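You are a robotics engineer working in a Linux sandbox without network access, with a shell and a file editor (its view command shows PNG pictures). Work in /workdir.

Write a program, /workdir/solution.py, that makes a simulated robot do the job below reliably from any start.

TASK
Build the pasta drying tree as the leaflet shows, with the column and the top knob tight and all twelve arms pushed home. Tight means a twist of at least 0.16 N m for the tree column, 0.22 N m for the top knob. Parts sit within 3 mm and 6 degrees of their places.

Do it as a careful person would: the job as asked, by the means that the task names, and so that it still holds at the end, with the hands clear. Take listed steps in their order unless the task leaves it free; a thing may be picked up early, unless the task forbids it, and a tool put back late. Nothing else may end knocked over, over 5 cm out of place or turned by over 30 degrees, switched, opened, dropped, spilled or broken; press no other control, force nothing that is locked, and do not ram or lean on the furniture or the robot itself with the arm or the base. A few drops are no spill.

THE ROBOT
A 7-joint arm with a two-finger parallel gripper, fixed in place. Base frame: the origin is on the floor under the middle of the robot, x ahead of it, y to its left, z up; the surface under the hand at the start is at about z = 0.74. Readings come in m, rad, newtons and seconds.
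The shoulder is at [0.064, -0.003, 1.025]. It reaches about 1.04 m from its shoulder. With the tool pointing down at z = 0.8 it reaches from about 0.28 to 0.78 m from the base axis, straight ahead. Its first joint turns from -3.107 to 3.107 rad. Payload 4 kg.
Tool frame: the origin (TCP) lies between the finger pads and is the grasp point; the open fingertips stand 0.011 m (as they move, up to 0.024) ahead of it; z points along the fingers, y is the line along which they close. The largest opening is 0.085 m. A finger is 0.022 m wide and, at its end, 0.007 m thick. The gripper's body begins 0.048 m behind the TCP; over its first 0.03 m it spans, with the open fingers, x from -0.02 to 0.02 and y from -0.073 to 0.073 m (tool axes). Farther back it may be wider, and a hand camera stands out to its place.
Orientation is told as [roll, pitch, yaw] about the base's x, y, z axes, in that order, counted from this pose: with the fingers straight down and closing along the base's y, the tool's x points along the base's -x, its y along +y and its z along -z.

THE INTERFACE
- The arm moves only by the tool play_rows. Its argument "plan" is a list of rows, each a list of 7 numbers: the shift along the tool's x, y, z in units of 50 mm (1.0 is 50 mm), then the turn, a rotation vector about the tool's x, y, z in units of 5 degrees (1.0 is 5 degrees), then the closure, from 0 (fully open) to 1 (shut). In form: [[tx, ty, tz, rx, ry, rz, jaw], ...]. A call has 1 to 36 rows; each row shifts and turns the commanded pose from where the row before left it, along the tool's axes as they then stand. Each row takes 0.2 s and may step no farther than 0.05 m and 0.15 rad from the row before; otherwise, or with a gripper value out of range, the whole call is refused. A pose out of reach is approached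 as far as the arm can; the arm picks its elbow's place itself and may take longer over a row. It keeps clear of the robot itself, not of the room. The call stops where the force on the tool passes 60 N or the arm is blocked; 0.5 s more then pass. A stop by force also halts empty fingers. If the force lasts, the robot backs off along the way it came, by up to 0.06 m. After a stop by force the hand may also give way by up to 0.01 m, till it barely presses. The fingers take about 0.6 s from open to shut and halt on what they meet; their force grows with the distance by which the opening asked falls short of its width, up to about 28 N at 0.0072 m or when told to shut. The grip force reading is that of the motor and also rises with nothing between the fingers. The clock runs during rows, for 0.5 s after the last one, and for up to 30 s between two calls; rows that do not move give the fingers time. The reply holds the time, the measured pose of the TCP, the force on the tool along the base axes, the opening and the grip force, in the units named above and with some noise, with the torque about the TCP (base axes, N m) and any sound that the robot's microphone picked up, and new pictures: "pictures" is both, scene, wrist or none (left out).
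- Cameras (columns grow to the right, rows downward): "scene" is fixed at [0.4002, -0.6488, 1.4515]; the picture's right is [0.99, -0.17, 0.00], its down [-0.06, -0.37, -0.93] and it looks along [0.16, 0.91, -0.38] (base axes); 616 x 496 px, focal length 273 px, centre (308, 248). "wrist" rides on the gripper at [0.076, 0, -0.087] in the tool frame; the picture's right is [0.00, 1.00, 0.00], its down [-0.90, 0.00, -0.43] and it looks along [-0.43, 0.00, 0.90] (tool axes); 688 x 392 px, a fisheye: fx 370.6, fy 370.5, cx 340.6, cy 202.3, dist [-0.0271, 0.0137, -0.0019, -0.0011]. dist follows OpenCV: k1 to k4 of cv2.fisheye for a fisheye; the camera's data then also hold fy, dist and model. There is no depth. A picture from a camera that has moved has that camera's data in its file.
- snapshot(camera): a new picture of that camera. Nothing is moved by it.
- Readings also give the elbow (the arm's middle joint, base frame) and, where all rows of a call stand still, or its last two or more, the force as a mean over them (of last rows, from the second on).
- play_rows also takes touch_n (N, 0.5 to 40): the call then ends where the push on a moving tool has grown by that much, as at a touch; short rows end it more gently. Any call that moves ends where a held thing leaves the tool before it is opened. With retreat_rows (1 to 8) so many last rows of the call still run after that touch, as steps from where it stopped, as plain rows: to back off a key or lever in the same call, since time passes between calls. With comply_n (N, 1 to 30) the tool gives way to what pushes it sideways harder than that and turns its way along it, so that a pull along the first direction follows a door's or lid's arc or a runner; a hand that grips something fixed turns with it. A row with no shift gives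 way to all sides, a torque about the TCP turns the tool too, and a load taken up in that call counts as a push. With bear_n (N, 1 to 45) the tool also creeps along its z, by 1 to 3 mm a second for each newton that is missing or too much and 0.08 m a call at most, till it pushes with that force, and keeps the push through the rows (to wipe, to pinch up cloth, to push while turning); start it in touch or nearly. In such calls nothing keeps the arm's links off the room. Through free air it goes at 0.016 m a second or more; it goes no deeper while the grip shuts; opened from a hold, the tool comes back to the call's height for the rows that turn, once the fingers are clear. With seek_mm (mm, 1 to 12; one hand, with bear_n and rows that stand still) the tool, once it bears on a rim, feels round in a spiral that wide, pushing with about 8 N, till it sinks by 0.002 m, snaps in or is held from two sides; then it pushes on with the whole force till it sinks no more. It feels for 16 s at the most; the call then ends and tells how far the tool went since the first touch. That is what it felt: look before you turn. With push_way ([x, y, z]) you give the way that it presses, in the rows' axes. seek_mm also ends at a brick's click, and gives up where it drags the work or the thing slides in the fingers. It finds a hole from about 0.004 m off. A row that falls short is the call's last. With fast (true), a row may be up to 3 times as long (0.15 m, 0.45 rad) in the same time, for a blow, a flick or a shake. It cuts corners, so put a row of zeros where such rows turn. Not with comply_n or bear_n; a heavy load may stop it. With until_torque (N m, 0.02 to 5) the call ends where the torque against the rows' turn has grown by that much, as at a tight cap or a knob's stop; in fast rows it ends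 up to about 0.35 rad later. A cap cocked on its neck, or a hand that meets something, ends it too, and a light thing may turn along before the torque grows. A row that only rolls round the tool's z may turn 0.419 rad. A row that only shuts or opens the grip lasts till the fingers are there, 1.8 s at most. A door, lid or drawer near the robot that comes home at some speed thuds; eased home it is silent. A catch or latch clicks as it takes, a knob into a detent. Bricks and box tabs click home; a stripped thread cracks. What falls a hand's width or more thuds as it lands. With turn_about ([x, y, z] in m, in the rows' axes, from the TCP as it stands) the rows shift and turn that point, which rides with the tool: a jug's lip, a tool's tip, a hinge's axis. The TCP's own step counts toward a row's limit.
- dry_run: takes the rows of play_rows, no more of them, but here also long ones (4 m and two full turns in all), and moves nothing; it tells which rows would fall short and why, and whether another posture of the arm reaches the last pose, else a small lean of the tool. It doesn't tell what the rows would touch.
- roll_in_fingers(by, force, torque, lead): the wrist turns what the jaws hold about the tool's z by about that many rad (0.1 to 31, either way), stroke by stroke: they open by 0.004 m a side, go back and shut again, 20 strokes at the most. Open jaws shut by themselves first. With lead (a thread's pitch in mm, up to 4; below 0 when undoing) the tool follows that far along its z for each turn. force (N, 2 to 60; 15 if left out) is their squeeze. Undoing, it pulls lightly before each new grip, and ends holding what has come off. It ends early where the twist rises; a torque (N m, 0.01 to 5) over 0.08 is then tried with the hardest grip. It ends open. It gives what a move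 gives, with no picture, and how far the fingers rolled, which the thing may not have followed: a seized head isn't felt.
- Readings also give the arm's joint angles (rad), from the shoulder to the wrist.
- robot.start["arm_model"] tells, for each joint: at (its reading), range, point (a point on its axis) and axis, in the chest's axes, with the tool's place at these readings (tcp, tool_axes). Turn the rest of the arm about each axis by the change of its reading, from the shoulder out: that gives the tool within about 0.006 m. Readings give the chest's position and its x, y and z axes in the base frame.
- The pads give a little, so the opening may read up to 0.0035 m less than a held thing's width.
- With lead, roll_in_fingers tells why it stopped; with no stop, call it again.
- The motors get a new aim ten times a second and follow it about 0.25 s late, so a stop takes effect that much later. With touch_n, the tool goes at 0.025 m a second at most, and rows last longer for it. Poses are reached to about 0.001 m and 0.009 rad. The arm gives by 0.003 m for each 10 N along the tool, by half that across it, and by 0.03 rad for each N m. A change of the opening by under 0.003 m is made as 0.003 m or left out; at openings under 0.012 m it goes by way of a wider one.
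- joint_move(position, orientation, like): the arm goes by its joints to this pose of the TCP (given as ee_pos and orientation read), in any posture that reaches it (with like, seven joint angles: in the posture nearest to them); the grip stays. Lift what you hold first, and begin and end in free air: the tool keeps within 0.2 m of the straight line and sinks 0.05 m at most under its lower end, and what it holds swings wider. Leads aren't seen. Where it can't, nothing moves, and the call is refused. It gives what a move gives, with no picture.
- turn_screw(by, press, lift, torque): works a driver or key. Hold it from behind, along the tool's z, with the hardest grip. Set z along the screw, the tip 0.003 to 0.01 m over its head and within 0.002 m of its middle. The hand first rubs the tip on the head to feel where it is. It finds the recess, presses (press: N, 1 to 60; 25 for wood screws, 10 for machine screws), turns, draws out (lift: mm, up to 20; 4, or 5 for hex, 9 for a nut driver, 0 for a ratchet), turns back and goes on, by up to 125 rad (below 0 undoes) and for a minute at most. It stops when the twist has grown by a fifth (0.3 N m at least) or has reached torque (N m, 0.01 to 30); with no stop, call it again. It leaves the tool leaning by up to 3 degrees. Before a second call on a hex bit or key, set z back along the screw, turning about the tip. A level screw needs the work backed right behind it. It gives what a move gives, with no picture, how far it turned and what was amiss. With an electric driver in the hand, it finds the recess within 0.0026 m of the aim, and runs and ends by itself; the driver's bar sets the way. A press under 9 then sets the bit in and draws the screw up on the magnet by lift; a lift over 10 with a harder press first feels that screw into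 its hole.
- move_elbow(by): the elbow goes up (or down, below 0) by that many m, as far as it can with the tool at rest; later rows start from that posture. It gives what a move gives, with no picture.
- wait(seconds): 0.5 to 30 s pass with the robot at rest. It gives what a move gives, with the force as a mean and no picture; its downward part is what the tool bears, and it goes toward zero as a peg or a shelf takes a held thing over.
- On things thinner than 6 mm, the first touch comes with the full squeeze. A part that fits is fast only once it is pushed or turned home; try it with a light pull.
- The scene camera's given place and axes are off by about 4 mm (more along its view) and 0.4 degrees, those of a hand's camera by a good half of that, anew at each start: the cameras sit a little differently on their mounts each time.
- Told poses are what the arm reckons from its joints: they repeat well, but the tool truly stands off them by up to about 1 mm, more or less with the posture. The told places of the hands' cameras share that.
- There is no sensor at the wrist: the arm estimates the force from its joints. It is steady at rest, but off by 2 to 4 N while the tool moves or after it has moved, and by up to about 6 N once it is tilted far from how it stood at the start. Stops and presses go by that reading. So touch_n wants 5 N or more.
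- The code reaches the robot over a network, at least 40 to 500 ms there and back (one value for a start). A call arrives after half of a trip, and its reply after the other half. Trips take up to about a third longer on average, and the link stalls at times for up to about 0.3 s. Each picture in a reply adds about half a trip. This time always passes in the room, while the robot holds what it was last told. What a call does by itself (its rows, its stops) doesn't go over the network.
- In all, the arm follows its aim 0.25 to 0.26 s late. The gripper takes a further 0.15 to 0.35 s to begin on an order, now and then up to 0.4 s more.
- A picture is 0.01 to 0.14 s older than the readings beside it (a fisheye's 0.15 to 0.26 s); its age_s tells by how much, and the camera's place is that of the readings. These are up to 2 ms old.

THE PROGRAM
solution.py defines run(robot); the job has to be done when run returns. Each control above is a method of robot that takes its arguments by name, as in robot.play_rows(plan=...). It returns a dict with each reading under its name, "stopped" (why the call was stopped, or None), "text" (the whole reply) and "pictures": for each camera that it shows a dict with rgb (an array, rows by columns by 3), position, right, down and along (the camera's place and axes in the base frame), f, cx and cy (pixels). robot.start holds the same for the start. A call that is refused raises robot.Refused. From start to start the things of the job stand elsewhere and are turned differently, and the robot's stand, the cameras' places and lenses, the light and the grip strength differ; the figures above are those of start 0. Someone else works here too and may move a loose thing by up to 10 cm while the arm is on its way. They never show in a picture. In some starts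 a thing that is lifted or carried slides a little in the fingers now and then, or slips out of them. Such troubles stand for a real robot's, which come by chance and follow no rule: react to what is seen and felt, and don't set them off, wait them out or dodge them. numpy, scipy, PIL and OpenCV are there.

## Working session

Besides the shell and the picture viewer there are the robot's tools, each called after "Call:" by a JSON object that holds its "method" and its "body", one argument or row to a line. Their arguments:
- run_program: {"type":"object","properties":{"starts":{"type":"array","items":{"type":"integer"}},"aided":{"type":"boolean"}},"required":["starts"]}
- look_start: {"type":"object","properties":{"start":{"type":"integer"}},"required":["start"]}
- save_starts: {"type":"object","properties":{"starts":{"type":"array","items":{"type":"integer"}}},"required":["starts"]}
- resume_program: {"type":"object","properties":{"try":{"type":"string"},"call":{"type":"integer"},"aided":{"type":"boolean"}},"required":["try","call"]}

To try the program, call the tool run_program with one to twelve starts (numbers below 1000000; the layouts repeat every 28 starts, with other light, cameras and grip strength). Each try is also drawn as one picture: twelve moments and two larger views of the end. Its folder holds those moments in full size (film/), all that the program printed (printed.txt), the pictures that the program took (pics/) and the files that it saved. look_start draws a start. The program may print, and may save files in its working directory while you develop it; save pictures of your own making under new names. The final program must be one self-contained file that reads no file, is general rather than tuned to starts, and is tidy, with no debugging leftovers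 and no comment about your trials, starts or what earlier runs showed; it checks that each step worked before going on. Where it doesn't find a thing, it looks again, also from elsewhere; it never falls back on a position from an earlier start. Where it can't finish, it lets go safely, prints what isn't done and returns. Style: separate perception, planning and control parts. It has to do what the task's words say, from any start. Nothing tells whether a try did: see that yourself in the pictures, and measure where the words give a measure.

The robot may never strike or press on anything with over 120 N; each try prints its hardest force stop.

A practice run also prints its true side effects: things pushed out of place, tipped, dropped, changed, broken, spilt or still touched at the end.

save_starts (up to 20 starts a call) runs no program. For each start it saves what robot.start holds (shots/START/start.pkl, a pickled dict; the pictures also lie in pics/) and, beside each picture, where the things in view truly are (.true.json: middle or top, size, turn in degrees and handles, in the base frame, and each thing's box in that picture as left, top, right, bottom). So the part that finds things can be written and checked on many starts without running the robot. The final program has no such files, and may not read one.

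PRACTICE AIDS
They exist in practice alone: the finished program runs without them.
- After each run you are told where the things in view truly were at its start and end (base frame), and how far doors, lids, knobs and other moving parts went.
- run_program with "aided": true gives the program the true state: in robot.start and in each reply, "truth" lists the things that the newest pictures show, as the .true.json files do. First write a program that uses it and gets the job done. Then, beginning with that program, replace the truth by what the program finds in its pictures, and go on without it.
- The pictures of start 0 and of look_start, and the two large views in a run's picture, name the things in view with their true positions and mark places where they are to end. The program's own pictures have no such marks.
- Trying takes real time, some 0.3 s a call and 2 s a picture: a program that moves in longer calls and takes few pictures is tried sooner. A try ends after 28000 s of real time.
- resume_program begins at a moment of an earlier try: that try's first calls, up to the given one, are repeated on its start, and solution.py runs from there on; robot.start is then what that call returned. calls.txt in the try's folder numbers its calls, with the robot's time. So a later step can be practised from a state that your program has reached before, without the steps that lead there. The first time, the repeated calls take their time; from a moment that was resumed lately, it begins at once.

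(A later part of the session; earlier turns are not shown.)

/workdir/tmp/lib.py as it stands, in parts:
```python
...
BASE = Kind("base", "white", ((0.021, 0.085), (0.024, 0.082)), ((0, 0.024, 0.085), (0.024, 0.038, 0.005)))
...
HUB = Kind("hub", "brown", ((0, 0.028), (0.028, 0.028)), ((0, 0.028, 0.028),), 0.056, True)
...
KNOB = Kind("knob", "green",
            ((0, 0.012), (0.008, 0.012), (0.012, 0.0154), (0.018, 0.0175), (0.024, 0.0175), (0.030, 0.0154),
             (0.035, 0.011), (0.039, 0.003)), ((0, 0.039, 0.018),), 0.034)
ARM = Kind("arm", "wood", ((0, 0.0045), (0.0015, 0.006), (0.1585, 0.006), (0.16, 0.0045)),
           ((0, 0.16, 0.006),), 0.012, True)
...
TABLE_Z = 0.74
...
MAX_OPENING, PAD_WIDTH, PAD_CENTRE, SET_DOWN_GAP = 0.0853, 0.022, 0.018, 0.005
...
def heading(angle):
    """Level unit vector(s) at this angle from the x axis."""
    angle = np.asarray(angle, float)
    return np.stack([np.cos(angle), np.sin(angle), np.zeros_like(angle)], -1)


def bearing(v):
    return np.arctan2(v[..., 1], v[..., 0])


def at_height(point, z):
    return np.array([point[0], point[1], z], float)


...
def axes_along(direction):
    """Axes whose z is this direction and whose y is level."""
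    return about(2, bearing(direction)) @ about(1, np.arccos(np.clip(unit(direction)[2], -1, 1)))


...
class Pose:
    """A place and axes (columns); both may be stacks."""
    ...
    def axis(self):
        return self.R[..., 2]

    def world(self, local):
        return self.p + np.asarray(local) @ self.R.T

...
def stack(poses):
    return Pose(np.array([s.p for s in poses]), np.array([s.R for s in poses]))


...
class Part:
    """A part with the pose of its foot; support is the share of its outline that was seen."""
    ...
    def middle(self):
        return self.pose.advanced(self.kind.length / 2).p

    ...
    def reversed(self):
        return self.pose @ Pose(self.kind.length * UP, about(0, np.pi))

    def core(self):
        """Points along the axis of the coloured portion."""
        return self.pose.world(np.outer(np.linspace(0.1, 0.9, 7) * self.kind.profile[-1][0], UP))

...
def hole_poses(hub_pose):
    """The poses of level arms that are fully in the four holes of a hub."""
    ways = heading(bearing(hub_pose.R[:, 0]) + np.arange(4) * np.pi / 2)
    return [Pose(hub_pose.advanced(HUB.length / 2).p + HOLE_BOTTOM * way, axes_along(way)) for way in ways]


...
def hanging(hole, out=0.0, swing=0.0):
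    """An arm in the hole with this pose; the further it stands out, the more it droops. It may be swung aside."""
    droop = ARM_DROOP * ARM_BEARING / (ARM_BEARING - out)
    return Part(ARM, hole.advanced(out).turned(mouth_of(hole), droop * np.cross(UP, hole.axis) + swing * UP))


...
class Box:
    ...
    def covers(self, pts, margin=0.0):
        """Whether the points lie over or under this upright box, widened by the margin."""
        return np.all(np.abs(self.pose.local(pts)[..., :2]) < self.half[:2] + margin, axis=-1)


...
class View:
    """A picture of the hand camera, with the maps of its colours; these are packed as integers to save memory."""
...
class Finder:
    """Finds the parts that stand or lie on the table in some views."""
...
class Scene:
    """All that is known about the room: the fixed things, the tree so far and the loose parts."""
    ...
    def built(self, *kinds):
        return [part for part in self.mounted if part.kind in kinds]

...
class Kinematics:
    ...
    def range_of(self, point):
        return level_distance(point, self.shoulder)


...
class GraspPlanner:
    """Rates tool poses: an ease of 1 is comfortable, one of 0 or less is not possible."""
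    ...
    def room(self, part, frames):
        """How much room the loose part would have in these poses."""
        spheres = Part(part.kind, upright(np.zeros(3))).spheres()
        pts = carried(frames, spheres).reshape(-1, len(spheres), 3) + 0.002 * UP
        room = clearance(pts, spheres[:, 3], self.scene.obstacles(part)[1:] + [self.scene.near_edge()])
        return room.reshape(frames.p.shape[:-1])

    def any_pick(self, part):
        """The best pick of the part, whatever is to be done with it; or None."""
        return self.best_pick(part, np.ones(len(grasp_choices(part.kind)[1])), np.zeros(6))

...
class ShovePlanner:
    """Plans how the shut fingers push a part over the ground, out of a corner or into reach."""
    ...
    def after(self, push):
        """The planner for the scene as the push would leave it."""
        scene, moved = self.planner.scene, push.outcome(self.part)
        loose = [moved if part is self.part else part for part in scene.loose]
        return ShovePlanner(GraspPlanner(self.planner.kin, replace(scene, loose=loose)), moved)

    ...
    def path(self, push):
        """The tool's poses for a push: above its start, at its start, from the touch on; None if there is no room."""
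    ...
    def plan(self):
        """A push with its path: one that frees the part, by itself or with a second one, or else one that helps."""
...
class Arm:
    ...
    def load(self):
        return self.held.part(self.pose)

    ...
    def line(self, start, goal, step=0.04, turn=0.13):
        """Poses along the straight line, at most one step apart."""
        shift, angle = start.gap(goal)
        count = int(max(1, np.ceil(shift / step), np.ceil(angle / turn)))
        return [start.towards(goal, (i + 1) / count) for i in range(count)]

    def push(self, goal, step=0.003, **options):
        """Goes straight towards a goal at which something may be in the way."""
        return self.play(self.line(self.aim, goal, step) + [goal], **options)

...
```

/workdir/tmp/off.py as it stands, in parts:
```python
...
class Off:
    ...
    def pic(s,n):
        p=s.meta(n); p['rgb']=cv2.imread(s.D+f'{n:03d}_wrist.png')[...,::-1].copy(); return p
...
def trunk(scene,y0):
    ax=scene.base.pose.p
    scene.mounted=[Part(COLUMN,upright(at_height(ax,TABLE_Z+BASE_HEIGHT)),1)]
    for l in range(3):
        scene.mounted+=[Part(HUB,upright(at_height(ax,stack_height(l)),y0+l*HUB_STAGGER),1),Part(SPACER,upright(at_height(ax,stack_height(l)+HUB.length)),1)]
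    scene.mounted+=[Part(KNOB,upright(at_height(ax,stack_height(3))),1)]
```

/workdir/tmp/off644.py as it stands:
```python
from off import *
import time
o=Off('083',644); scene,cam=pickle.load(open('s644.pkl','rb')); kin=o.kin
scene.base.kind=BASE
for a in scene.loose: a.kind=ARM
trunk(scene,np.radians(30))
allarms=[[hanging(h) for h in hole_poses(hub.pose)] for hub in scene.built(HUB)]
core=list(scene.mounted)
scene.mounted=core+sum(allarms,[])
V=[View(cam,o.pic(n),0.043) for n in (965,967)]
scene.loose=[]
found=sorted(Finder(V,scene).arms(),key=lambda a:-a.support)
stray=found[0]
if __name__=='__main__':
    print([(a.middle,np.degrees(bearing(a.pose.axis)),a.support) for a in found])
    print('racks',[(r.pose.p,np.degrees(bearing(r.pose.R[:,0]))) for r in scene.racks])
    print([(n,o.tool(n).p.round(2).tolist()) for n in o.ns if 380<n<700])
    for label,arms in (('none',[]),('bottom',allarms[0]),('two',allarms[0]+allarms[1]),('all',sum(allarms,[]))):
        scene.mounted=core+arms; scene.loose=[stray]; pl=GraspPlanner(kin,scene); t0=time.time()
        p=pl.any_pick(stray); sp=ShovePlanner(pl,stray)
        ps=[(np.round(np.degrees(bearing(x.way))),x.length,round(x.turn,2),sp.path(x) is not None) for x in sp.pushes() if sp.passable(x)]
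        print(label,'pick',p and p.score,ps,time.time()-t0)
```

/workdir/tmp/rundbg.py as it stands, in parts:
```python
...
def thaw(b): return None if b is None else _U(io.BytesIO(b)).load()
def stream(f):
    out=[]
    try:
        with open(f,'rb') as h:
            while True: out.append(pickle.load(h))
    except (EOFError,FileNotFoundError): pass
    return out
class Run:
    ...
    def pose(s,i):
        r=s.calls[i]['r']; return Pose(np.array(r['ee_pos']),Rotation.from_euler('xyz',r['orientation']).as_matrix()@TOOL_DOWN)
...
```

```bash
cd /workdir && nproc && ls -lt tmp/*.pkl | head -20 && ls -lt tmp/*.py | head -40 && cat src/4*.py && cat tmp/rundbg.py | head -60
```

```text
2
-rw-r--r-- 1 agent agent    4483 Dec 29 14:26 tmp/s644.pkl
-rw-r--r-- 1 agent agent    4483 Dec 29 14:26 tmp/s643.pkl
-rw-r--r-- 1 agent agent 1524720 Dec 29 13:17 tmp/carries.pkl
-rw-r--r-- 1 agent agent      90 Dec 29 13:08 tmp/alarms.pkl
-rw-r--r-- 1 agent agent    1939 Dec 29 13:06 tmp/s640.pkl
-rw-r--r-- 1 agent agent   25140 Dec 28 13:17 tmp/held.pkl
-rw-r--r-- 1 agent agent    6620 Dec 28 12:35 tmp/scene13.pkl
-rw-r--r-- 1 agent agent    6620 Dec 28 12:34 tmp/scene12.pkl
-rw-r--r-- 1 agent agent    6620 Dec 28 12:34 tmp/scene11.pkl
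-rw-r--r-- 1 agent agent    6620 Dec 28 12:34 tmp/scene10.pkl
-rw-r--r-- 1 agent agent    6620 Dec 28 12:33 tmp/scene9.pkl
-rw-r--r-- 1 agent agent    6822 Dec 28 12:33 tmp/scene8.pkl
-rw-r--r-- 1 agent agent    6620 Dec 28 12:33 tmp/scene7.pkl
-rw-r--r-- 1 agent agent    6620 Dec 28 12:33 tmp/scene6.pkl
-rw-r--r-- 1 agent agent    6620 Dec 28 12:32 tmp/scene5.pkl
-rw-r--r-- 1 agent agent    6620 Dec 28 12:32 tmp/scene4.pkl
-rw-r--r-- 1 agent agent    6620 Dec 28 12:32 tmp/scene3.pkl
-rw-r--r-- 1 agent agent    6620 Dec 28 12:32 tmp/scene2.pkl
-rw-r--r-- 1 agent agent    6620 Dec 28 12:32 tmp/scene1.pkl
-rw-r--r-- 1 agent agent    6620 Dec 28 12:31 tmp/scene0.pkl
-rw-r--r-- 1 agent agent    761 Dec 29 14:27 tmp/off644b.py
-rw-r--r-- 1 agent agent   1200 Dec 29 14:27 tmp/off644.py
-rw-r--r-- 1 agent agent   2405 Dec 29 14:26 tmp/off.py
-rw-r--r-- 1 agent agent 148244 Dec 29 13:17 tmp/final_083.py
-rw-r--r-- 1 agent agent 151163 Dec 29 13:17 tmp/lib.py
-rw-r--r-- 1 agent agent   1521 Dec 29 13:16 tmp/overfloor.py
-rw-r--r-- 1 agent agent   1338 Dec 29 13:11 tmp/off640d.py
-rw-r--r-- 1 agent agent   1564 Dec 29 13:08 tmp/alarms.py
-rw-r--r-- 1 agent agent   1336 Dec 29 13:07 tmp/off640c.py
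-rw-r--r-- 1 agent agent   2103 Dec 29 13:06 tmp/off640b.py
-rw-r--r-- 1 agent agent   1831 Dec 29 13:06 tmp/off640.py
-rw-r--r-- 1 agent agent    810 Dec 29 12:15 tmp/judge.py
-rw-r--r-- 1 agent agent 145632 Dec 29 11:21 tmp/final_079.py
-rw-r--r-- 1 agent agent    252 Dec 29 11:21 tmp/e.py
-rw-r--r-- 1 agent agent    197 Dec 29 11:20 tmp/t1.py
-rw-r--r-- 1 agent agent    351 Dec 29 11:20 tmp/ends.py
-rw-r--r-- 1 agent agent    330 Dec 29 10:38 tmp/leftstat.py
-rw-r--r-- 1 agent agent    565 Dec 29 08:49 tmp/hangstat.py
-rw-r--r-- 1 agent agent   1051 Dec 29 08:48 tmp/yawstat.py
-rw-r--r-- 1 agent agent    859 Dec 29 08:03 tmp/e5.py
-rw-r--r-- 1 agent agent    546 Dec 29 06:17 tmp/e4.py
-rw-r--r-- 1 agent agent   1269 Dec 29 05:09 tmp/wide.py
-rw-r--r-- 1 agent agent   3177 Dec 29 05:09 tmp/e3.py
-rw-r--r-- 1 agent agent    882 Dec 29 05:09 tmp/h2.py
-rw-r--r-- 1 agent agent   2134 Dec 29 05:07 tmp/hang.py
-rw-r--r-- 1 agent agent   1730 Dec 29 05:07 tmp/e2.py
-rw-r--r-- 1 agent agent 145426 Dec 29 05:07 tmp/lib_old.py
-rw-r--r-- 1 agent agent    869 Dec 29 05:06 tmp/sh3.py
-rw-r--r-- 1 agent agent    757 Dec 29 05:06 tmp/sh2.py
-rw-r--r-- 1 agent agent    814 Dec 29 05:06 tmp/sh1.py
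-rw-r--r-- 1 agent agent    150 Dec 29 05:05 tmp/slip2.py
-rw-r--r-- 1 agent agent   3199 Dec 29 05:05 tmp/e1.py
-rw-r--r-- 1 agent agent    344 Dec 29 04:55 tmp/catch.py
-rw-r--r-- 1 agent agent   1582 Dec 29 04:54 tmp/slip.py
-rw-r--r-- 1 agent agent   1004 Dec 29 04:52 tmp/v614e.py
-rw-r--r-- 1 agent agent    489 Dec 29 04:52 tmp/v614d.py
-rw-r--r-- 1 agent agent    601 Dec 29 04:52 tmp/v614c.py
-rw-r--r-- 1 agent agent    658 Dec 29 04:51 tmp/v614b.py
-rw-r--r-- 1 agent agent    580 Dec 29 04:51 tmp/vs2.py
-rw-r--r-- 1 agent agent   1120 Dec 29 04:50 tmp/vs.py
# ======================================================================================
# Planning: kinematics, clearances, paths
# ======================================================================================

def finger_spheres(opening):
    """Rows of (x, y, z, radius) in the tool frame that fill the two finger pads."""
    tip, inner = fingertip_reach(opening), opening / 2
    one = [(x, inner + 0.0035, tip - s, 0.0035)
           for s in (0.0035, 0.010, 0.017, 0.024, 0.031) for x in (-0.0078, 0.0, 0.0078)]
    one += [(x, inner + 0.008, tip - s, 0.005) for s in (0.020, 0.030) for x in (-0.005, 0.005)]
    return np.array(one + [(x, -y, z, r) for x, y, z, r in one])


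def body_spheres(opening):
    """The same for the finger links, the gripper's body, the cameras and the wrist."""
    tip, inner = fingertip_reach(opening), opening / 2
    one = [(x, inner + 0.008, tip - 0.045, 0.009) for x in (-0.011, 0.011)]
    one += [(x, inner + 0.023, tip - 0.051, 0.009) for x in (-0.006, 0.006)]
    one += [(0, 0.027, -0.066, 0.02), (0, 0.044 + inner / 4, -0.066, 0.02), (0.06, 0.025, -0.14, 0.025)]
    middle = [(0, 0, -0.068, 0.02), (-0.044, 0, -0.088, 0.016), (-0.044, 0, -0.106, 0.016),
              (0.080, 0, -0.094, 0.024), (0.05, 0, -0.11, 0.014), (0, 0, -0.31, 0.055)]
    middle += [(0, 0, -z, 0.04) for z in (0.115, 0.145, 0.18, 0.22, 0.26)]
    return np.array(one + [(x, -y, z, r) for x, y, z, r in one] + middle)


def hand_spheres(opening):
    """The same for the whole hand, with the space that the fingers sweep as they shut."""
    across = np.linspace(-1, 1, int(opening / 0.012) + 2) * max(opening / 2 - 0.003, 0)
    swept = [(0, y, fingertip_reach(2 * abs(y)) - s, 0.01) for y in across for s in (0.01, 0.028)]
    return np.vstack([finger_spheres(opening), swept, body_spheres(opening)])


def clearance(pts, radii, obstacles):
    """For each set of spheres the smallest gap to the obstacles; gaps over 5 cm are not told apart."""
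    gap = np.full(len(pts), 0.05)
    centres = pts.mean(1)
    spans = (np.linalg.norm(pts - centres[:, None], axis=-1) + radii).max(1)
    for shape in obstacles:
        near = shape.distance(centres) - spans < gap
        if near.any():
            gap[near] = np.minimum(gap[near], (shape.distance(pts[near]) - radii).min(-1))
    return gap


class Kinematics:
    """The arm with its elbow as high as the robot's mast lets it be.

    A posture is the bearing of the wrist, the pitch of the upper arm before it swings aside, and joints 4 to 7.
    """

    LOW = np.array([-2.9, -0.6, 0.16, -2.4, 0.35, -2.95])
    HIGH = np.array([2.9, 1.7, 2.47, 2.4, 2.0, 2.95])
    LINK_RADIUS, ELBOW_PLAY, MAX_SWING = 0.055, 0.04, 0.95
    MAST = Box(upright((-0.055, 0.169, 1.1)), np.array([0.028, 0.028, 0.5]))
    HEAD = Box(upright((-0.02, 0.18, 1.53)), np.array([0.07, 0.06, 0.065]))
    UPPER_ROOM, FORE_ROOM = 0.06, 0.1       # how far from the mast's axis the links pass

    def __init__(self, start):
        model = start["arm_model"]
        point = np.array(model["point"])
        chest, axes = np.array(start["chest position"]), np.array(start["chest axes"])
        self.shoulder = chest + np.array([point[0, 0], point[0, 1], point[1, 2]]) @ axes
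        self.upper = np.linalg.norm(point[3] - point[1])
        self.fore = np.linalg.norm(point[5] - point[3])
        self.hand = np.linalg.norm(np.array(model["tcp"]) - point[5])

    def rise(self, q4):
        """The angle between the upper arm and the line from shoulder to wrist."""
        return np.arctan2(self.fore * np.sin(q4), self.upper + self.fore * np.cos(q4))

    def swing(self, q):
        """How far the elbow swings to the right, about the line to the wrist, for both links to pass the mast."""
        swing = np.zeros(q.shape[:-1])
        if np.all(q[..., 0] < np.pi / 2):
            return swing
        rise = self.rise(q[..., 2])
        line = about(2, q[..., 0]) @ about(1, q[..., 1] + rise)
        along, radius = self.upper * np.cos(rise), self.upper * np.sin(rise) + 1e-6
        wrist = self.shoulder + (along + self.fore * np.cos(q[..., 2] - rise))[..., None] * line[..., 2]
        for end, side, room in ((self.shoulder, -1, self.UPPER_ROOM), (wrist, 1, self.FORE_ROOM)):
            graze = np.arcsin(np.minimum(room / level_distance(self.MAST.pose.p, end), 1))
            normal = heading(bearing(self.MAST.pose.p - end) + side * (graze + np.pi / 2))
            x, y, z = (dot(normal, line[..., i]) for i in range(3))
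            share = (dot(normal, end - self.shoulder) - along * z) / (radius * np.hypot(x, y))
            needed = np.arctan2(-y, -x) - np.arccos(np.clip(share, -1, 1)) + np.maximum(share - 1, 0)
            swing = np.maximum(swing, needed * (side * z > 0) * (q[..., 0] > np.pi / 2))
        return swing

    def link_axes(self, q):
        """The axes of the upper arm and of the forearm."""
        rise = self.rise(q[..., 2])
        upper = about(2, q[..., 0]) @ about(1, q[..., 1] + rise) @ about(2, self.swing(q)) @ about(1, -rise)
        return upper, upper @ about(1, q[..., 2])

    def inverse(self, poses):
        d = poses.p - self.hand * poses.R[..., 2] - self.shoulder
        out = np.hypot(d[..., 0], d[..., 1])
        bend = (out ** 2 + d[..., 2] ** 2 - self.upper ** 2 - self.fore ** 2) / (2 * self.upper * self.fore)
        q4 = np.arccos(np.clip(bend, -1, 1))
        q = np.stack([bearing(d), np.arctan2(out, d[..., 2]) - self.rise(q4), q4], -1)
        m = np.swapaxes(self.link_axes(q)[1], -1, -2) @ poses.R @ about(2, np.pi)
        q5 = -np.arctan2(m[..., 1, 2], m[..., 0, 2])
        q6 = np.arccos(np.clip(m[..., 2, 2], -1, 1))
        q7 = -np.arctan2(m[..., 2, 1], -m[..., 2, 0])
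        return np.concatenate([q, np.stack([q5, q6, q7], -1)], -1)

    def forward(self, q):
        """Elbow, wrist and tool pose."""
        upper, fore = self.link_axes(q)
        R = fore @ about(2, -q[..., 3]) @ about(1, q[..., 4]) @ about(2, np.pi - q[..., 5])
        elbow = self.shoulder + self.upper * upper[..., 2]
        wrist = elbow + self.fore * fore[..., 2]
        return elbow, wrist, Pose(wrist + self.hand * R[..., 2], R)

    def margin(self, q):
        """How far the posture is from the nearest end of a working range."""
        return np.minimum(np.minimum(q - self.LOW, self.HIGH - q).min(-1), (self.MAX_SWING - self.swing(q)) / 2)

    def link_clearance(self, q, obstacles):
        elbow, wrist, _ = self.forward(q)
        fore, upper = np.arange(6) / 6, np.array([0.15, 0.3, 0.45])
        pts = [elbow + t * (wrist - elbow) for t in fore] + [elbow + t * (self.shoulder - elbow) for t in upper]
        return clearance(np.stack(pts, -2), self.LINK_RADIUS + self.ELBOW_PLAY * (1 - np.r_[fore, upper]), obstacles)

    def gaps(self, q, spheres, obstacles):
        """The least room between the arm with these spheres on its tool, the obstacles and itself."""
        elbow, _, poses = self.forward(q)
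        pts, upper = carried(poses, spheres), (elbow - self.shoulder)[:, None]
        along = np.clip(dot(pts - self.shoulder, upper) / self.upper ** 2, 0, 1)
        own = np.linalg.norm(pts - self.shoulder - along[..., None] * upper, axis=-1) - spheres[:, 3] - self.LINK_RADIUS
        return np.min([own.min(1), clearance(pts, spheres[:, 3], obstacles + [self.MAST, self.HEAD]),
                       self.link_clearance(q, obstacles), 0.2 * (self.MAX_SWING - self.swing(q))], 0)

    def bearing_of(self, point):
        return bearing(np.asarray(point) - self.shoulder)

    def range_of(self, point):
        return level_distance(point, self.shoulder)


class RoadMap:
    """Finds a path between two postures that is straight in joint space from corner to corner."""

    MARGINS = ((0.045, 0.25), (0.02, 0.2), (0.008, 0.04))   # the room wanted, and how fast it grows from the ends
    EFFORT = np.array([1.6, 1.6, 1.2, 1.0, 1.0, 1.0])
    MAX_CHECKS = 500

    def __init__(self, kinematics, q_from, q_to, spheres, obstacles):
        self.kin, self.spheres, self.obstacles = kinematics, spheres, obstacles
        self.nodes = np.array([q_from, q_to])
        self.end_gaps = self.kin.gaps(self.nodes, spheres, obstacles)
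        self.end_places = carried(self.kin.forward(self.nodes)[2], spheres[::8])
        self.edges = {}

    def legs(self, wary):
        """Dense stacks of tool poses from corner to corner, or None; only if wary is the widest margin tried."""
        chain, tiers = [0, 1], range(0 if wary else 1, len(self.MARGINS))
        if not self.clear(0, 1, tiers[0]):
            self.nodes = np.vstack([self.nodes, self.candidates()])
            chain = next(filter(None, map(self.search, tiers)), None)
        return chain and [self.kin.forward(self.between(a, b, 0.01))[2] for a, b in zip(chain, chain[1:])]

    def candidates(self):
        """Postures beside both ends, and ones above the direct way that are drawn in or upright."""
        ends, found = self.nodes[:2], []
        poses = self.kin.forward(ends)[2]
        for way, distance in itertools.product(itertools.product((-1, 0, 1), (-1, 0, 1), (-1, 0)), (0.04, 0.11)):
            for rise in (0, distance):
                found.append(self.postures(poses.shifted(distance * poses.R @ unit(way) + rise * UP), ends))
        line = np.linspace(*ends, 5)
        poses = self.kin.forward(line)[2]
        righting = turn_matrix(unit(np.cross(poses.axis, -UP)) * np.arccos(np.clip(-poses.axis[:, 2:], -1, 1)))
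        for rise, inward, R in itertools.product(
                (0.03, 0.08, 0.15, 0.23, 0.32, 0.42), (0.0, 0.08, 0.17, 0.28, -0.08), (poses.R, righting @ poses.R)):
            found.append(self.postures(Pose(poses.p + rise * UP - inward * heading(line[:, 0]), R), line))
        q = np.vstack(found)
        q = np.vstack([q, q + np.random.default_rng(0).normal(0, (0.25, 0.15, 0.15, 0.3, 0.3, 0.8), q.shape)])
        return q[self.kin.margin(q) >= 0]

    def postures(self, poses, like):
        q = self.kin.inverse(poses)
        q[:, 5] = np.clip(like[:, 5] + wrap(q[:, 5] - like[:, 5]), self.kin.LOW[5], self.kin.HIGH[5])
        return q

    def free(self, q):
        """For each of the margins, which of the postures keep it."""
        places = carried(self.kin.forward(q)[2], self.spheres[::8])
        travel = np.linalg.norm(places[:, None] - self.end_places, axis=-1).mean(-1)
        gaps = self.kin.gaps(q, self.spheres, self.obstacles)
        return [gaps >= np.minimum(room, (self.end_gaps - 0.001 + growth * travel).min(1))
                for room, growth in self.MARGINS]

    def between(self, a, b, step):
        one, other = self.nodes[[a, b]]
        return np.linspace(one, other, int(np.abs(other - one).max() / step) + 2)

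    def clear(self, a, b, tier):
        edge = min(a, b), max(a, b)
        if edge not in self.edges:
            self.edges[edge] = [free.all() for free in self.free(self.between(a, b, 0.035))]
        return self.edges[edge][tier]

    def search(self, tier):
        """Grows a tree of nodes from each end, short detours first, until the two meet."""
        cost = np.linalg.norm((self.nodes[:, None] - self.nodes) * self.EFFORT, axis=-1)
        free, trees = self.free(self.nodes)[tier], ({0: None}, {1: None})
        order = [node for node in np.argsort(cost[0] + cost[1]) if free[node] and node > 1]
        limit = len(self.edges) + self.MAX_CHECKS
        for node in [1] + order[:30] + order[::7] + order:
            for end, tree in enumerate(trees):
                if node not in tree:
                    near = sorted(tree, key=lambda other: cost[node, other])[:2] + [end]
                    tree.update(itertools.islice(((node, other) for other in near if self.clear(node, other, tier)), 1))
            if node in trees[0] and node in trees[1]:
                return self.shortened(self.branch(trees[0], node)[::-1] + self.branch(trees[1], node)[1:], tier)
            if len(self.edges) > limit:
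                break
        return None

    @staticmethod
    def branch(tree, node):
        chain = [node]
        while tree[chain[-1]] is not None:
            chain.append(tree[chain[-1]])
        return chain

    def shortened(self, chain, tier):
        kept = chain[:1]
        while kept[-1] != chain[-1]:
            kept.append(next(node for node in chain[::-1] if self.clear(kept[-1], node, tier)))
        return kept


import sys; sys.path.insert(0,'/workdir/tmp')
import pickle, io, glob
import lib
from lib import *
from dbg import canvas, dots, draw, crop, mont
np.set_printoptions(precision=4,suppress=True,linewidth=200)
class _U(pickle.Unpickler):
    def persistent_load(s,pid): return getattr(lib,pid[1])
def thaw(b): return None if b is None else _U(io.BytesIO(b)).load()
def stream(f):
    out=[]
    try:
        with open(f,'rb') as h:
            while True: out.append(pickle.load(h))
    except (EOFError,FileNotFoundError): pass
    return out
class Run:
    def __init__(s,name):
        s.dir=sorted(glob.glob(f'/workdir/runs/{name}*'))[0]
        s.calls={c['i']:c for c in stream(s.dir+'/calls.pkl')}
        s.states=stream(s.dir+'/states.pkl')
        s.pics=[i for i,c in s.calls.items() if c['pic']]
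        s.files=dict(zip(s.pics,sorted(glob.glob(s.dir+'/pics/*_wrist.png'),key=lambda f:int(f.split('/')[-1].split('_')[0]))[1:]))
    def pose(s,i):
        r=s.calls[i]['r']; return Pose(np.array(r['ee_pos']),Rotation.from_euler('xyz',r['orientation']).as_matrix()@TOOL_DOWN)
    def state(s,i):
        c=s.calls.get(i)
        if c and c.get('state'): return thaw(c['state'])
        return thaw([b for k,_,b in s.states if k<=i][-1])
    def picture(s,i):
        p=dict(s.calls[i]['pic']); p['rgb']=cv2.imread(s.files[i])[...,::-1].copy(); return p
    def view(s,i,camera=None):
        return View(camera or s.state(i)['camera'],s.picture(i),s.calls[i]['r']['width'])
    def truth(s,i,name=''):
        return [t for t in s.calls[i]['r'].get('truth',[]) if name in t['name']]
    def arm(s,i):
        st=s.state(i); a=Arm.__new__(Arm); a.kin=st['kin']; a.closure=st['closure']; a.read(s.calls[i]['r']); a.aim=a.pose; return a
```

```bash
cd /workdir/tmp && time python3 off644.py
```

```text
[(array([0.542 , 0.3242, 0.746 ]), np.float64(72.97551302310598), 0.9987793574561631)]
racks [(array([0.7113, 0.1587, 0.74  ]), np.float64(134.9648638034869)), (array([0.2661, 0.5832, 0.74  ]), np.float64(142.4648638034869))]
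[(385, [0.7, 0.17, 0.84]), (388, [0.35, 0.36, 1.0]), (400, [0.39, 0.38, 0.96]), (403, [0.65, -0.02, 0.86]), (405, [0.6, 0.05, 0.85]), (410, [0.59, 0.04, 0.83]), (413, [0.44, -0.17, 1.12]), (415, [0.48, -0.05, 1.12]), (417, [0.47, 0.08, 1.12]), (419, [0.43, 0.19, 1.12]), (421, [0.36, 0.29, 1.12]), (423, [0.26, 0.37, 1.12]), (425, [0.15, 0.41, 1.12]), (427, [0.02, 0.42, 1.12]), (429, [0.35, 0.33, 1.06]), (431, [0.41, 0.37, 1.07]), (434, [0.79, 0.07, 0.87]), (436, [0.72, 0.14, 0.85]), (441, [0.73, 0.14, 0.84]), (444, [0.37, 0.21, 1.0]), (470, [0.34, 0.25, 0.96]), (473, [0.17, 0.63, 0.88]), (475, [0.24, 0.58, 0.86]), (480, [0.24, 0.59, 0.84]), (482, [0.36, 0.38, 1.02]), (494, [0.35, 0.34, 1.01]), (496, [0.21, 0.67, 0.86]), (498, [0.16, 0.75, 0.84]), (506, [0.08, 0.59, 1.12]), (508, [0.25, 0.56, 1.12]), (510, [0.4, 0.48, 1.12]), (512, [0.53, 0.36, 1.12]), (514, [0.61, 0.21, 1.12]), (516, [0.65, 0.04, 1.12]), (518, [0.63, -0.14, 1.12]), (520, [0.57, -0.3, 1.12]), (522, [0.45, 0.2, 1.06]), (524, [0.5, 0.24, 1.03]), (526, [0.12, 0.67, 0.87]), (528, [0.06, 0.61, 0.85]), (533, [0.04, 0.62, 0.83]), (535, [0.35, 0.22, 1.02]), (547, [0.38, 0.2, 1.02]), (550, [0.14, 0.69, 0.86]), (552, [0.09, 0.76, 0.84]), (557, [0.12, 0.78, 0.83]), (560, [0.43, -0.12, 1.12]), (562, [0.45, -0.01, 1.12]), (564, [0.43, 0.11, 1.12]), (566, [0.39, 0.21, 1.12]), (568, [0.31, 0.3, 1.12]), (570, [0.21, 0.36, 1.12]), (572, [0.1, 0.39, 1.12]), (574, [-0.01, 0.38, 1.12]), (578, [0.34, 0.32, 1.06]), (580, [0.39, 0.38, 1.06]), (583, [0.72, 0.14, 0.87]), (585, [0.78, 0.07, 0.85]), (590, [0.79, 0.08, 0.84]), (592, [0.55, 0.27, 1.02]), (605, [0.52, 0.24, 1.01]), (607, [0.4, 0.54, 0.86]), (609, [0.46, 0.61, 0.84]), (615, [0.44, 0.63, 0.83]), (617, [0.46, 0.4, 1.03]), (627, [0.46, 0.4, 1.01]), (629, [0.67, 0.02, 0.86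]), (631, [0.73, -0.04, 0.84]), (636, [0.76, -0.01, 0.83]), (638, [0.48, 0.19, 1.09]), (651, [0.44, 0.13, 1.06]), (655, [0.68, 0.25, 0.91]), (657, [0.7, 0.34, 0.85]), (662, [0.72, 0.34, 0.83]), (664, [0.33, 0.33, 1.07]), (677, [0.34, 0.29, 1.07]), (679, [0.35, 0.57, 0.85]), (681, [0.4, 0.46, 0.95]), (694, [0.42, 0.55, 0.87]), (696, [0.42, 0.55, 0.87]), (698, [0.1, 0.52, 1.12])]
none pick 0.49565479923919953 [(np.float64(73.0), 0.03, 0.0, True), (np.float64(73.0), 0.06, 0.0, True), (np.float64(73.0), 0.09, 0.0, True), (np.float64(73.0), 0.12, 0.0, True), (np.float64(73.0), 0.16, 0.0, True), (np.float64(73.0), 0.21, 0.0, True), (np.float64(163.0), 0.03, np.float64(0.31), True), (np.float64(-107.0), 0.03, 0.0, True), (np.float64(-107.0), 0.06, 0.0, True), (np.float64(-107.0), 0.09, 0.0, True), (np.float64(-107.0), 0.12, 0.0, True), (np.float64(-107.0), 0.16, 0.0, True), (np.float64(-107.0), 0.21, 0.0, True), (np.float64(-17.0), 0.03, 0.0, True), (np.float64(-17.0), 0.06, 0.0, True), (np.float64(-17.0), 0.03, np.float64(0.31), False), (np.float64(-17.0), 0.05, np.float64(0.52), False), (np.float64(-17.0), 0.08, np.float64(0.82), False)] 1.065417766571045
bottom pick None [(np.float64(73.0), 0.03, 0.0, True), (np.float64(73.0), 0.06, 0.0, True), (np.float64(73.0), 0.09, 0.0, True), (np.float64(73.0), 0.12, 0.0, False), (np.float64(73.0), 0.16, 0.0, False), (np.float64(73.0), 0.21, 0.0, False), (np.float64(163.0), 0.03, np.float64(0.31), True), (np.float64(-107.0), 0.03, 0.0, True), (np.float64(-107.0), 0.06, 0.0, False), (np.float64(-107.0), 0.09, 0.0, False), (np.float64(-107.0), 0.12, 0.0, False), (np.float64(-107.0), 0.16, 0.0, False), (np.float64(-107.0), 0.21, 0.0, False), (np.float64(-17.0), 0.03, 0.0, False), (np.float64(-17.0), 0.06, 0.0, False), (np.float64(-17.0), 0.03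, np.float64(0.31), False), (np.float64(-17.0), 0.05, np.float64(0.52), False), (np.float64(-17.0), 0.08, np.float64(0.82), False)] 0.941145658493042
two pick None [(np.float64(73.0), 0.03, 0.0, False), (np.float64(73.0), 0.06, 0.0, False), (np.float64(73.0), 0.09, 0.0, False), (np.float64(73.0), 0.12, 0.0, False), (np.float64(73.0), 0.16, 0.0, False), (np.float64(73.0), 0.21, 0.0, False), (np.float64(163.0), 0.03, np.float64(0.31), True), (np.float64(-107.0), 0.03, 0.0, False), (np.float64(-107.0), 0.06, 0.0, False), (np.float64(-107.0), 0.09, 0.0, False), (np.float64(-107.0), 0.12, 0.0, False), (np.float64(-107.0), 0.16, 0.0, False), (np.float64(-107.0), 0.21, 0.0, False), (np.float64(-17.0), 0.03, 0.0, False), (np.float64(-17.0), 0.06, 0.0, False), (np.float64(-17.0), 0.03, np.float64(0.31), False), (np.float64(-17.0), 0.05, np.float64(0.52), False), (np.float64(-17.0), 0.08, np.float64(0.82), False)] 0.8834373950958252
all pick None [(np.float64(73.0), 0.03, 0.0, False), (np.float64(73.0), 0.06, 0.0, False), (np.float64(73.0), 0.09, 0.0, False), (np.float64(73.0), 0.12, 0.0, False), (np.float64(73.0), 0.16, 0.0, False), (np.float64(73.0), 0.21, 0.0, False), (np.float64(163.0), 0.03, np.float64(0.31), True), (np.float64(-107.0), 0.03, 0.0, False), (np.float64(-107.0), 0.06, 0.0, False), (np.float64(-107.0), 0.09, 0.0, False), (np.float64(-107.0), 0.12, 0.0, False), (np.float64(-107.0), 0.16, 0.0, False), (np.float64(-107.0), 0.21, 0.0, False), (np.float64(-17.0), 0.03, 0.0, False), (np.float64(-17.0), 0.06, 0.0, False), (np.float64(-17.0), 0.03, np.float64(0.31), False), (np.float64(-17.0), 0.05, np.float64(0.52), False), (np.float64(-17.0), 0.08, np.float64(0.82), False)] 0.9326097965240479
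real	0m5.065s
user	0m5.302s
sys	0m0.161s
```

```bash
cd /workdir/tmp && cat > trees.py <<'EOF'
from rundbg import *
import os
out={}
for d in sorted(glob.glob('/workdir/runs/*/states.pkl'),reverse=True):
    st=int(d.split('start')[-1].split('/')[0].split('_')[0])
    if st%28 in out: continue
    try:
        S=stream(d)
        s=thaw(S[-1][2])
    except Exception as e:
        print(d,'bad',e); continue
    sc=s['scene']
    if sc.base is None or len(sc.built(HUB))<3 or not sc.built(KNOB): continue
    out[st%28]=(s['kin'],sc.table,sc.leaflet,sc.racks,sc.base.pose,bearing(sc.built(HUB)[0].pose.R[:,0]))
    if len(out)==28: break
print(sorted(out))
pickle.dump(out,open('trees.pkl','wb'))
EOF
time python3 trees.py
cat > mc.py <<'EOF'
import sys, time, importlib, pickle
sys.path.insert(0,'/workdir/tmp')
from off import *
T=pickle.load(open('/workdir/tmp/trees.pkl','rb'))
def case(i,kmin=4,rmax=0.22):
    rng=np.random.default_rng(i)
    key=sorted(T)[i%len(T)]
    kin,table,leaflet,racks,bp,y0=T[key]
    scene=Scene(kin.shoulder,table,leaflet,racks,Part(BASE,bp,1))
    trunk(scene,y0)
    holes=[hole_poses(h.pose) for h in scene.built(HUB)]
    holes=[hs[j] for hs in holes for j in rng.permutation(4)]
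    k=int(rng.integers(kmin,12))
    scene.mounted+=[hanging(h) for h in holes[:k]]
    pl=GraspPlanner(kin,scene)
    while True:
        r=rng.uniform(0.07,rmax); a=rng.uniform(0,2*np.pi); yaw=rng.uniform(0,np.pi)
        mid=at_height(bp.p+r*heading(a),TABLE_Z+ARM.radius)
        arm=Part(ARM,Pose(mid-ARM.length/2*heading(yaw),axes_along(heading(yaw))),1.0)
        if any(rk.covers(arm.core(),0.006).any() for rk in racks): continue
        if pl.room(arm,stack([arm.pose]))[0]>-0.0005: break
    scene.loose=[arm]
    return kin,scene,k,r
def solve(i,**kw):
    kin,scene,k,r=case(i,**kw); t0=time.time(); log=[]
    sp=ShovePlanner(GraspPlanner(kin,scene),scene.loose[0])
    for n in range(7):
        if sp.planner.any_pick(sp.part): return i,k,r,n,time.time()-t0,log
        try: push,path=sp.plan()
        except Lost: break
        log.append((round(push.length,2),round(push.turn,2),round(float(np.arccos(-path[0].axis[2])),2)))
        sp=sp.after(push)
    return i,k,r,-1,time.time()-t0,log
if __name__=='__main__':
    import multiprocessing as mp, collections
    ids=range(int(sys.argv[1])) if len(sys.argv)==2 else [int(a) for a in sys.argv[1:]]
    with mp.Pool(2) as p: R=p.map(solve,ids,1)
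    print(collections.Counter(x[3] for x in R),'time',sum(x[4] for x in R),'max',max(x[4] for x in R))
    for x in R:
        if x[3]!=0: print(x[0],'k',x[1],'r %.3f'%x[2],'n',x[3],'t %.1f'%x[4],x[5])
EOF
export OMP_NUM_THREADS=1 OPENBLAS_NUM_THREADS=1; time timeout 200 python3 mc.py 56
```

```text
[0, 1, 2, 3, 4, 5, 6, 7, 8, 9, 10, 11, 12, 13, 14, 15, 16, 17, 18, 19, 20, 21, 22, 23, 24, 25, 26, 27]
Counter({0: 46, 1: 5, -1: 5}) time 66.09712719917297 max 22.69153928756714
8 k 10 r 0.129 n 1 t 3.9 [(0.06, 0.0, 0.8)]
10 k 8 r 0.121 n 1 t 4.3 [(0.06, 0.0, 0.8)]
15 k 8 r 0.120 n 1 t 4.5 [(0.03, np.float64(0.31), 0.8)]
17 k 7 r 0.134 n 1 t 3.0 [(0.05, np.float64(-0.52), 0.8)]
26 k 7 r 0.165 n -1 t 4.7 []
29 k 5 r 0.163 n -1 t 2.7 []
37 k 10 r 0.107 n -1 t 6.0 []
39 k 10 r 0.093 n -1 t 5.3 []
48 k 10 r 0.141 n 1 t 3.2 [(0.03, 0.0, 0.8)]
54 k 4 r 0.177 n -1 t 22.7 [(0.03, 0.0, 0.5)]
real	0m0.366s
user	0m0.514s
sys	0m0.040s

real	0m43.572s
user	1m4.149s
sys	0m2.106s
```

```bash
cd /workdir/tmp && cat off644b.py && cat > off644c.py <<'EOF'
from off644 import *
for label,ns,arms in (('first',range(413,428),allarms[0]),('first+tree',range(413,432),allarms[0]),('second',range(506,521),allarms[0]+allarms[1][:2]),('third',range(560,575),allarms[0]+allarms[1][:3])):
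    scene.mounted=core+arms; scene.loose=[]
    V=[View(cam,o.pic(n),MAX_OPENING) for n in o.ns if n in ns]
    found=sorted(Finder(V,scene).arms(),key=lambda a:-a.support)
    print(label,len(V),[(a.middle[:2].round(2).tolist(),round(a.support,2)) for a in found])
EOF
OMP_NUM_THREADS=1 python3 off644c.py; cat ../runs/083_start644/printed.txt | head -30
```

```text
from off644 import *
print([(n,o.tool(n).p.round(2).tolist()) for n in o.ns if 280<n<392])
ims=[]
for n in o.ns:
    if not 280<n<700: continue
    v=View(cam,o.pic(n),0.02)
    if v.shows(stray.core()).mean()>0.7 and np.linalg.norm(v.pose.p-stray.middle)<0.5:
        u=v.project(stray.middle[None])[0].astype(int); im=cv2.copyMakeBorder(v.picture['rgb'][...,::-1].copy(),110,110,110,110,0)
        for p in v.project(stray.core()): cv2.circle(im,(int(p[0])+110,int(p[1])+110),1,(0,0,255),-1)
        im=im[u[1]:u[1]+220,u[0]:u[0]+220].copy(); cv2.putText(im,str(n),(2,14),0,0.5,(0,255,255),1); ims.append(im)
ims=ims[:27]
while len(ims)%9: ims.append(np.zeros_like(ims[0]))
cv2.imwrite('o.png',np.vstack([np.hstack(ims[k:k+9]) for k in range(0,len(ims),9)]))
first 8 [([0.2, 0.78], 1.0), ([0.04, 0.62], 0.99), ([0.44, 0.63], 0.98), ([0.79, 0.03], 0.93), ([0.37, 0.48], 0.92), ([0.73, 0.15], 0.91), ([0.25, 0.6], 0.89), ([0.54, 0.32], 0.85), ([0.79, 0.09], 0.83)]
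first+tree 10 [([0.2, 0.78], 1.0), ([0.04, 0.62], 0.99), ([0.44, 0.63], 0.98), ([0.37, 0.48], 0.92), ([0.25, 0.6], 0.89), ([0.79, 0.03], 0.87), ([0.54, 0.32], 0.85), ([0.73, 0.15], 0.84), ([0.79, 0.09], 0.8), ([0.79, 0.06], 0.42)]
second 8 [([0.04, 0.62], 1.0), ([0.13, 0.79], 0.97), ([0.54, 0.32], 0.95), ([0.44, 0.63], 0.92), ([0.79, 0.03], 0.92), ([0.79, 0.09], 0.91), ([0.36, 0.48], 0.78)]
third 8 [([0.44, 0.63], 0.99), ([0.79, 0.03], 0.98), ([0.37, 0.48], 0.98), ([0.54, 0.33], 0.96), ([0.73, 0.34], 0.93), ([0.8, 0.09], 0.78)]
Trouble while fitting arm 4 of the bottom hub: the arm has left the fingers.
Trouble while fitting arm 2 of the middle hub: the fingers closed to 0 mm and not on the arm.
Trouble while fitting arm 3 of the middle hub: the arm has left the fingers.
Trouble while fitting arm 4 of the top hub: the arm lies where it can neither be picked up nor pushed away.
Trouble while fitting arm 4 of the top hub: the arm lies where it can neither be picked up nor pushed away.
Trouble while fitting arm 4 of the top hub: the arm lies where it can neither be picked up nor pushed away.
Trouble while fitting arm 4 of the top hub: the arm lies where it can neither be picked up nor pushed away.
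Trouble while fitting arm 4 of the top hub: the arm lies where it can neither be picked up nor pushed away.
Trouble while fitting arm 4 of the top hub: the arm lies where it can neither be picked up nor pushed away.
Trouble while fitting arm 4 of the top hub: the arm lies where it can neither be picked up nor pushed away.
Trouble while fitting arm 4 of the top hub: the arm lies where it can neither be picked up nor pushed away.
Trouble while fitting arm 4 of the top hub: the arm lies where it can neither be picked up nor pushed away.
Trouble while fitting arm 4 of the top hub: the arm lies where it can neither be picked up nor pushed away.
Not done: fitting arm 4 of the top hub; checking that all arms are home.
```

```bash
cd /workdir/tmp && cat > mcdraw.py <<'EOF'
from mc import *
def pic(i,path=None):
    kin,scene,k,r=case(i)
    S=600; im=np.full((420,420,3),255,np.uint8); c=scene.base.pose.p
    P=lambda p:(int(210-(p[1]-c[1])*S),int(210-(p[0]-c[0])*S))
    def box(b,col):
        pts=b.pose.world(np.array([(sx*b.half[0],sy*b.half[1],sz*b.half[2]) for sx,sy,sz in ((-1,-1,-1),(-1,1,-1),(1,1,1),(1,-1,1))]))
        cv2.polylines(im,[np.array([P(p) for p in pts])],True,col,2)
    box(scene.table,(200,100,0)); [box(rk,(0,150,200)) for rk in scene.racks]
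    if scene.leaflet: box(scene.leaflet,(0,0,0))
    cv2.circle(im,P(c),int(BASE.radius*S),(150,150,150),-1)
    for a in scene.built(ARM): cv2.line(im,P(a.pose.p),P(a.reversed().p),(0,200,0) if a.pose.p[2]<0.92 else (150,230,150),3)
    a=scene.loose[0]; cv2.line(im,P(a.pose.p),P(a.reversed().p),(0,0,255),6)
    cv2.line(im,P(c),P(kin.shoulder),(255,0,255),1)
    cv2.putText(im,f'{i} k{k} R{kin.range_of(a.middle):.2f}',(4,18),0,0.6,(0,0,0),1)
    return im
if __name__=='__main__':
    ims=[pic(int(a)) for a in sys.argv[1:]]
    while len(ims)%4: ims.append(np.zeros_like(ims[0]))
    cv2.imwrite('o.png',np.vstack([np.hstack(ims[k:k+4]) for k in range(0,len(ims),4)]))
EOF
python3 mcdraw.py 26 29 37 39 54; cat ../src/00_head.py | sed -n 20,97p
```

```text
# ======================================================================================
# Dimensions
# ======================================================================================


@dataclass(frozen=True)
class Kind:
    """A kind of part. All are round about their own z axis, which starts at their foot."""
    name: str
    colour: str
    profile: tuple          # (height, radius) along the outline of the coloured portion
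    blocks: tuple           # (from, to, radius) of the cylinders that enclose the whole part
    grip_width: float = 0.0
    reversible: bool = False
    slope: float = 0.0      # how its axis rises when it lies on its side

    @property
    def length(self):
        return self.blocks[-1][1]

    @property
    def radius(self):
        return max(block[2] for block in self.blocks)


BASE = Kind("base", "white", ((0.021, 0.085), (0.024, 0.082)), ((0, 0.024, 0.085), (0.024, 0.038, 0.005)))
COLUMN = Kind("column", "wood",
              ((0, 0.026), (0.008, 0.026), (0.022, 0.015), (0.108, 0.015), (0.116, 0.02), (0.12, 0.02)),
              ((0, 0.02, 0.026), (0.02, 0.11, 0.015), (0.11, 0.12, 0.02), (0.12, 0.28, 0.004)), 0.030, False, -0.06)
ROD = Kind("rod", "usable", ((0, 0.004), (0.16, 0.004)), ((0, 0.16, 0.004),), 0.008)
HUB = Kind("hub", "brown", ((0, 0.028), (0.028, 0.028)), ((0, 0.028, 0.028),), 0.056, True)
SPACER = Kind("spacer", "wood", ((0, 0.014), (0.02, 0.014)), ((0, 0.02, 0.014),), 0.028, True)
KNOB = Kind("knob", "green",
            ((0, 0.012), (0.008, 0.012), (0.012, 0.0154), (0.018, 0.0175), (0.024, 0.0175), (0.030, 0.0154),
             (0.035, 0.011), (0.039, 0.003)), ((0, 0.039, 0.018),), 0.034)
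ARM = Kind("arm", "wood", ((0, 0.0045), (0.0015, 0.006), (0.1585, 0.006), (0.16, 0.0045)),
           ((0, 0.16, 0.006),), 0.012, True)

KIT = {COLUMN: 1, HUB: 3, SPACER: 3, KNOB: 1, ARM: 12}

TABLE_Z = 0.74
BASE_HEIGHT, SHOULDER_HEIGHT = 0.024, 0.12
HOLE_RADIUS, HOLE_BOTTOM = 0.0066, 0.0095
ARM_BEARING = 0.0125        # over what length a hole bears an arm that is home
KNOB_CENTRE, THREAD_PITCH = 0.021, 0.00125
FREE_DROP = 0.0085          # how far the column and the knob go over their screws before the threads meet
PROTRUSION = 0.0024         # how far an arm may be seen to stand out and still count as home
HUB_STAGGER, ARM_DROOP = np.radians(30), np.radians(3.5)
COLUMN_TORQUE, KNOB_TORQUE = 0.16, 0.22
RACK_LENGTH, RACK_WIDTH, RACK_HEIGHT, RACK_FLOOR, RAIL_OFFSET = 0.26, 0.12, 0.022, 0.006, 0.052
LEAFLET_WIDTH, LEAFLET_HEIGHT, LEAFLET_LEAN = 0.42, 0.30, 0.33

MAX_OPENING, PAD_WIDTH, PAD_CENTRE, SET_DOWN_GAP = 0.0853, 0.022, 0.018, 0.005
CAMERA_PLACE = np.array([0.076, 0.0, -0.087])
CAMERA_REACH = np.radians(52.5)     # how far off the tool's z the hand camera sees, past the fingers

UP = np.array([0.0, 0.0, 1.0])
TOOL_DOWN = np.diag([-1.0, 1.0, -1.0])
FELL_SHORT = "it fell short"
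TORQUE_MET = "torque"       # the word in the reason of every stop at a torque that was asked for


class Trouble(Exception):
    """A step did not work; the message says what was seen or felt."""


class NoWay(Trouble):
    """A pose cannot be reached."""


class Lost(Trouble):
    """A thing is not where it was last seen."""


class BadGrip(Trouble):
    """The part in the hand cannot be fitted as it is held."""
```

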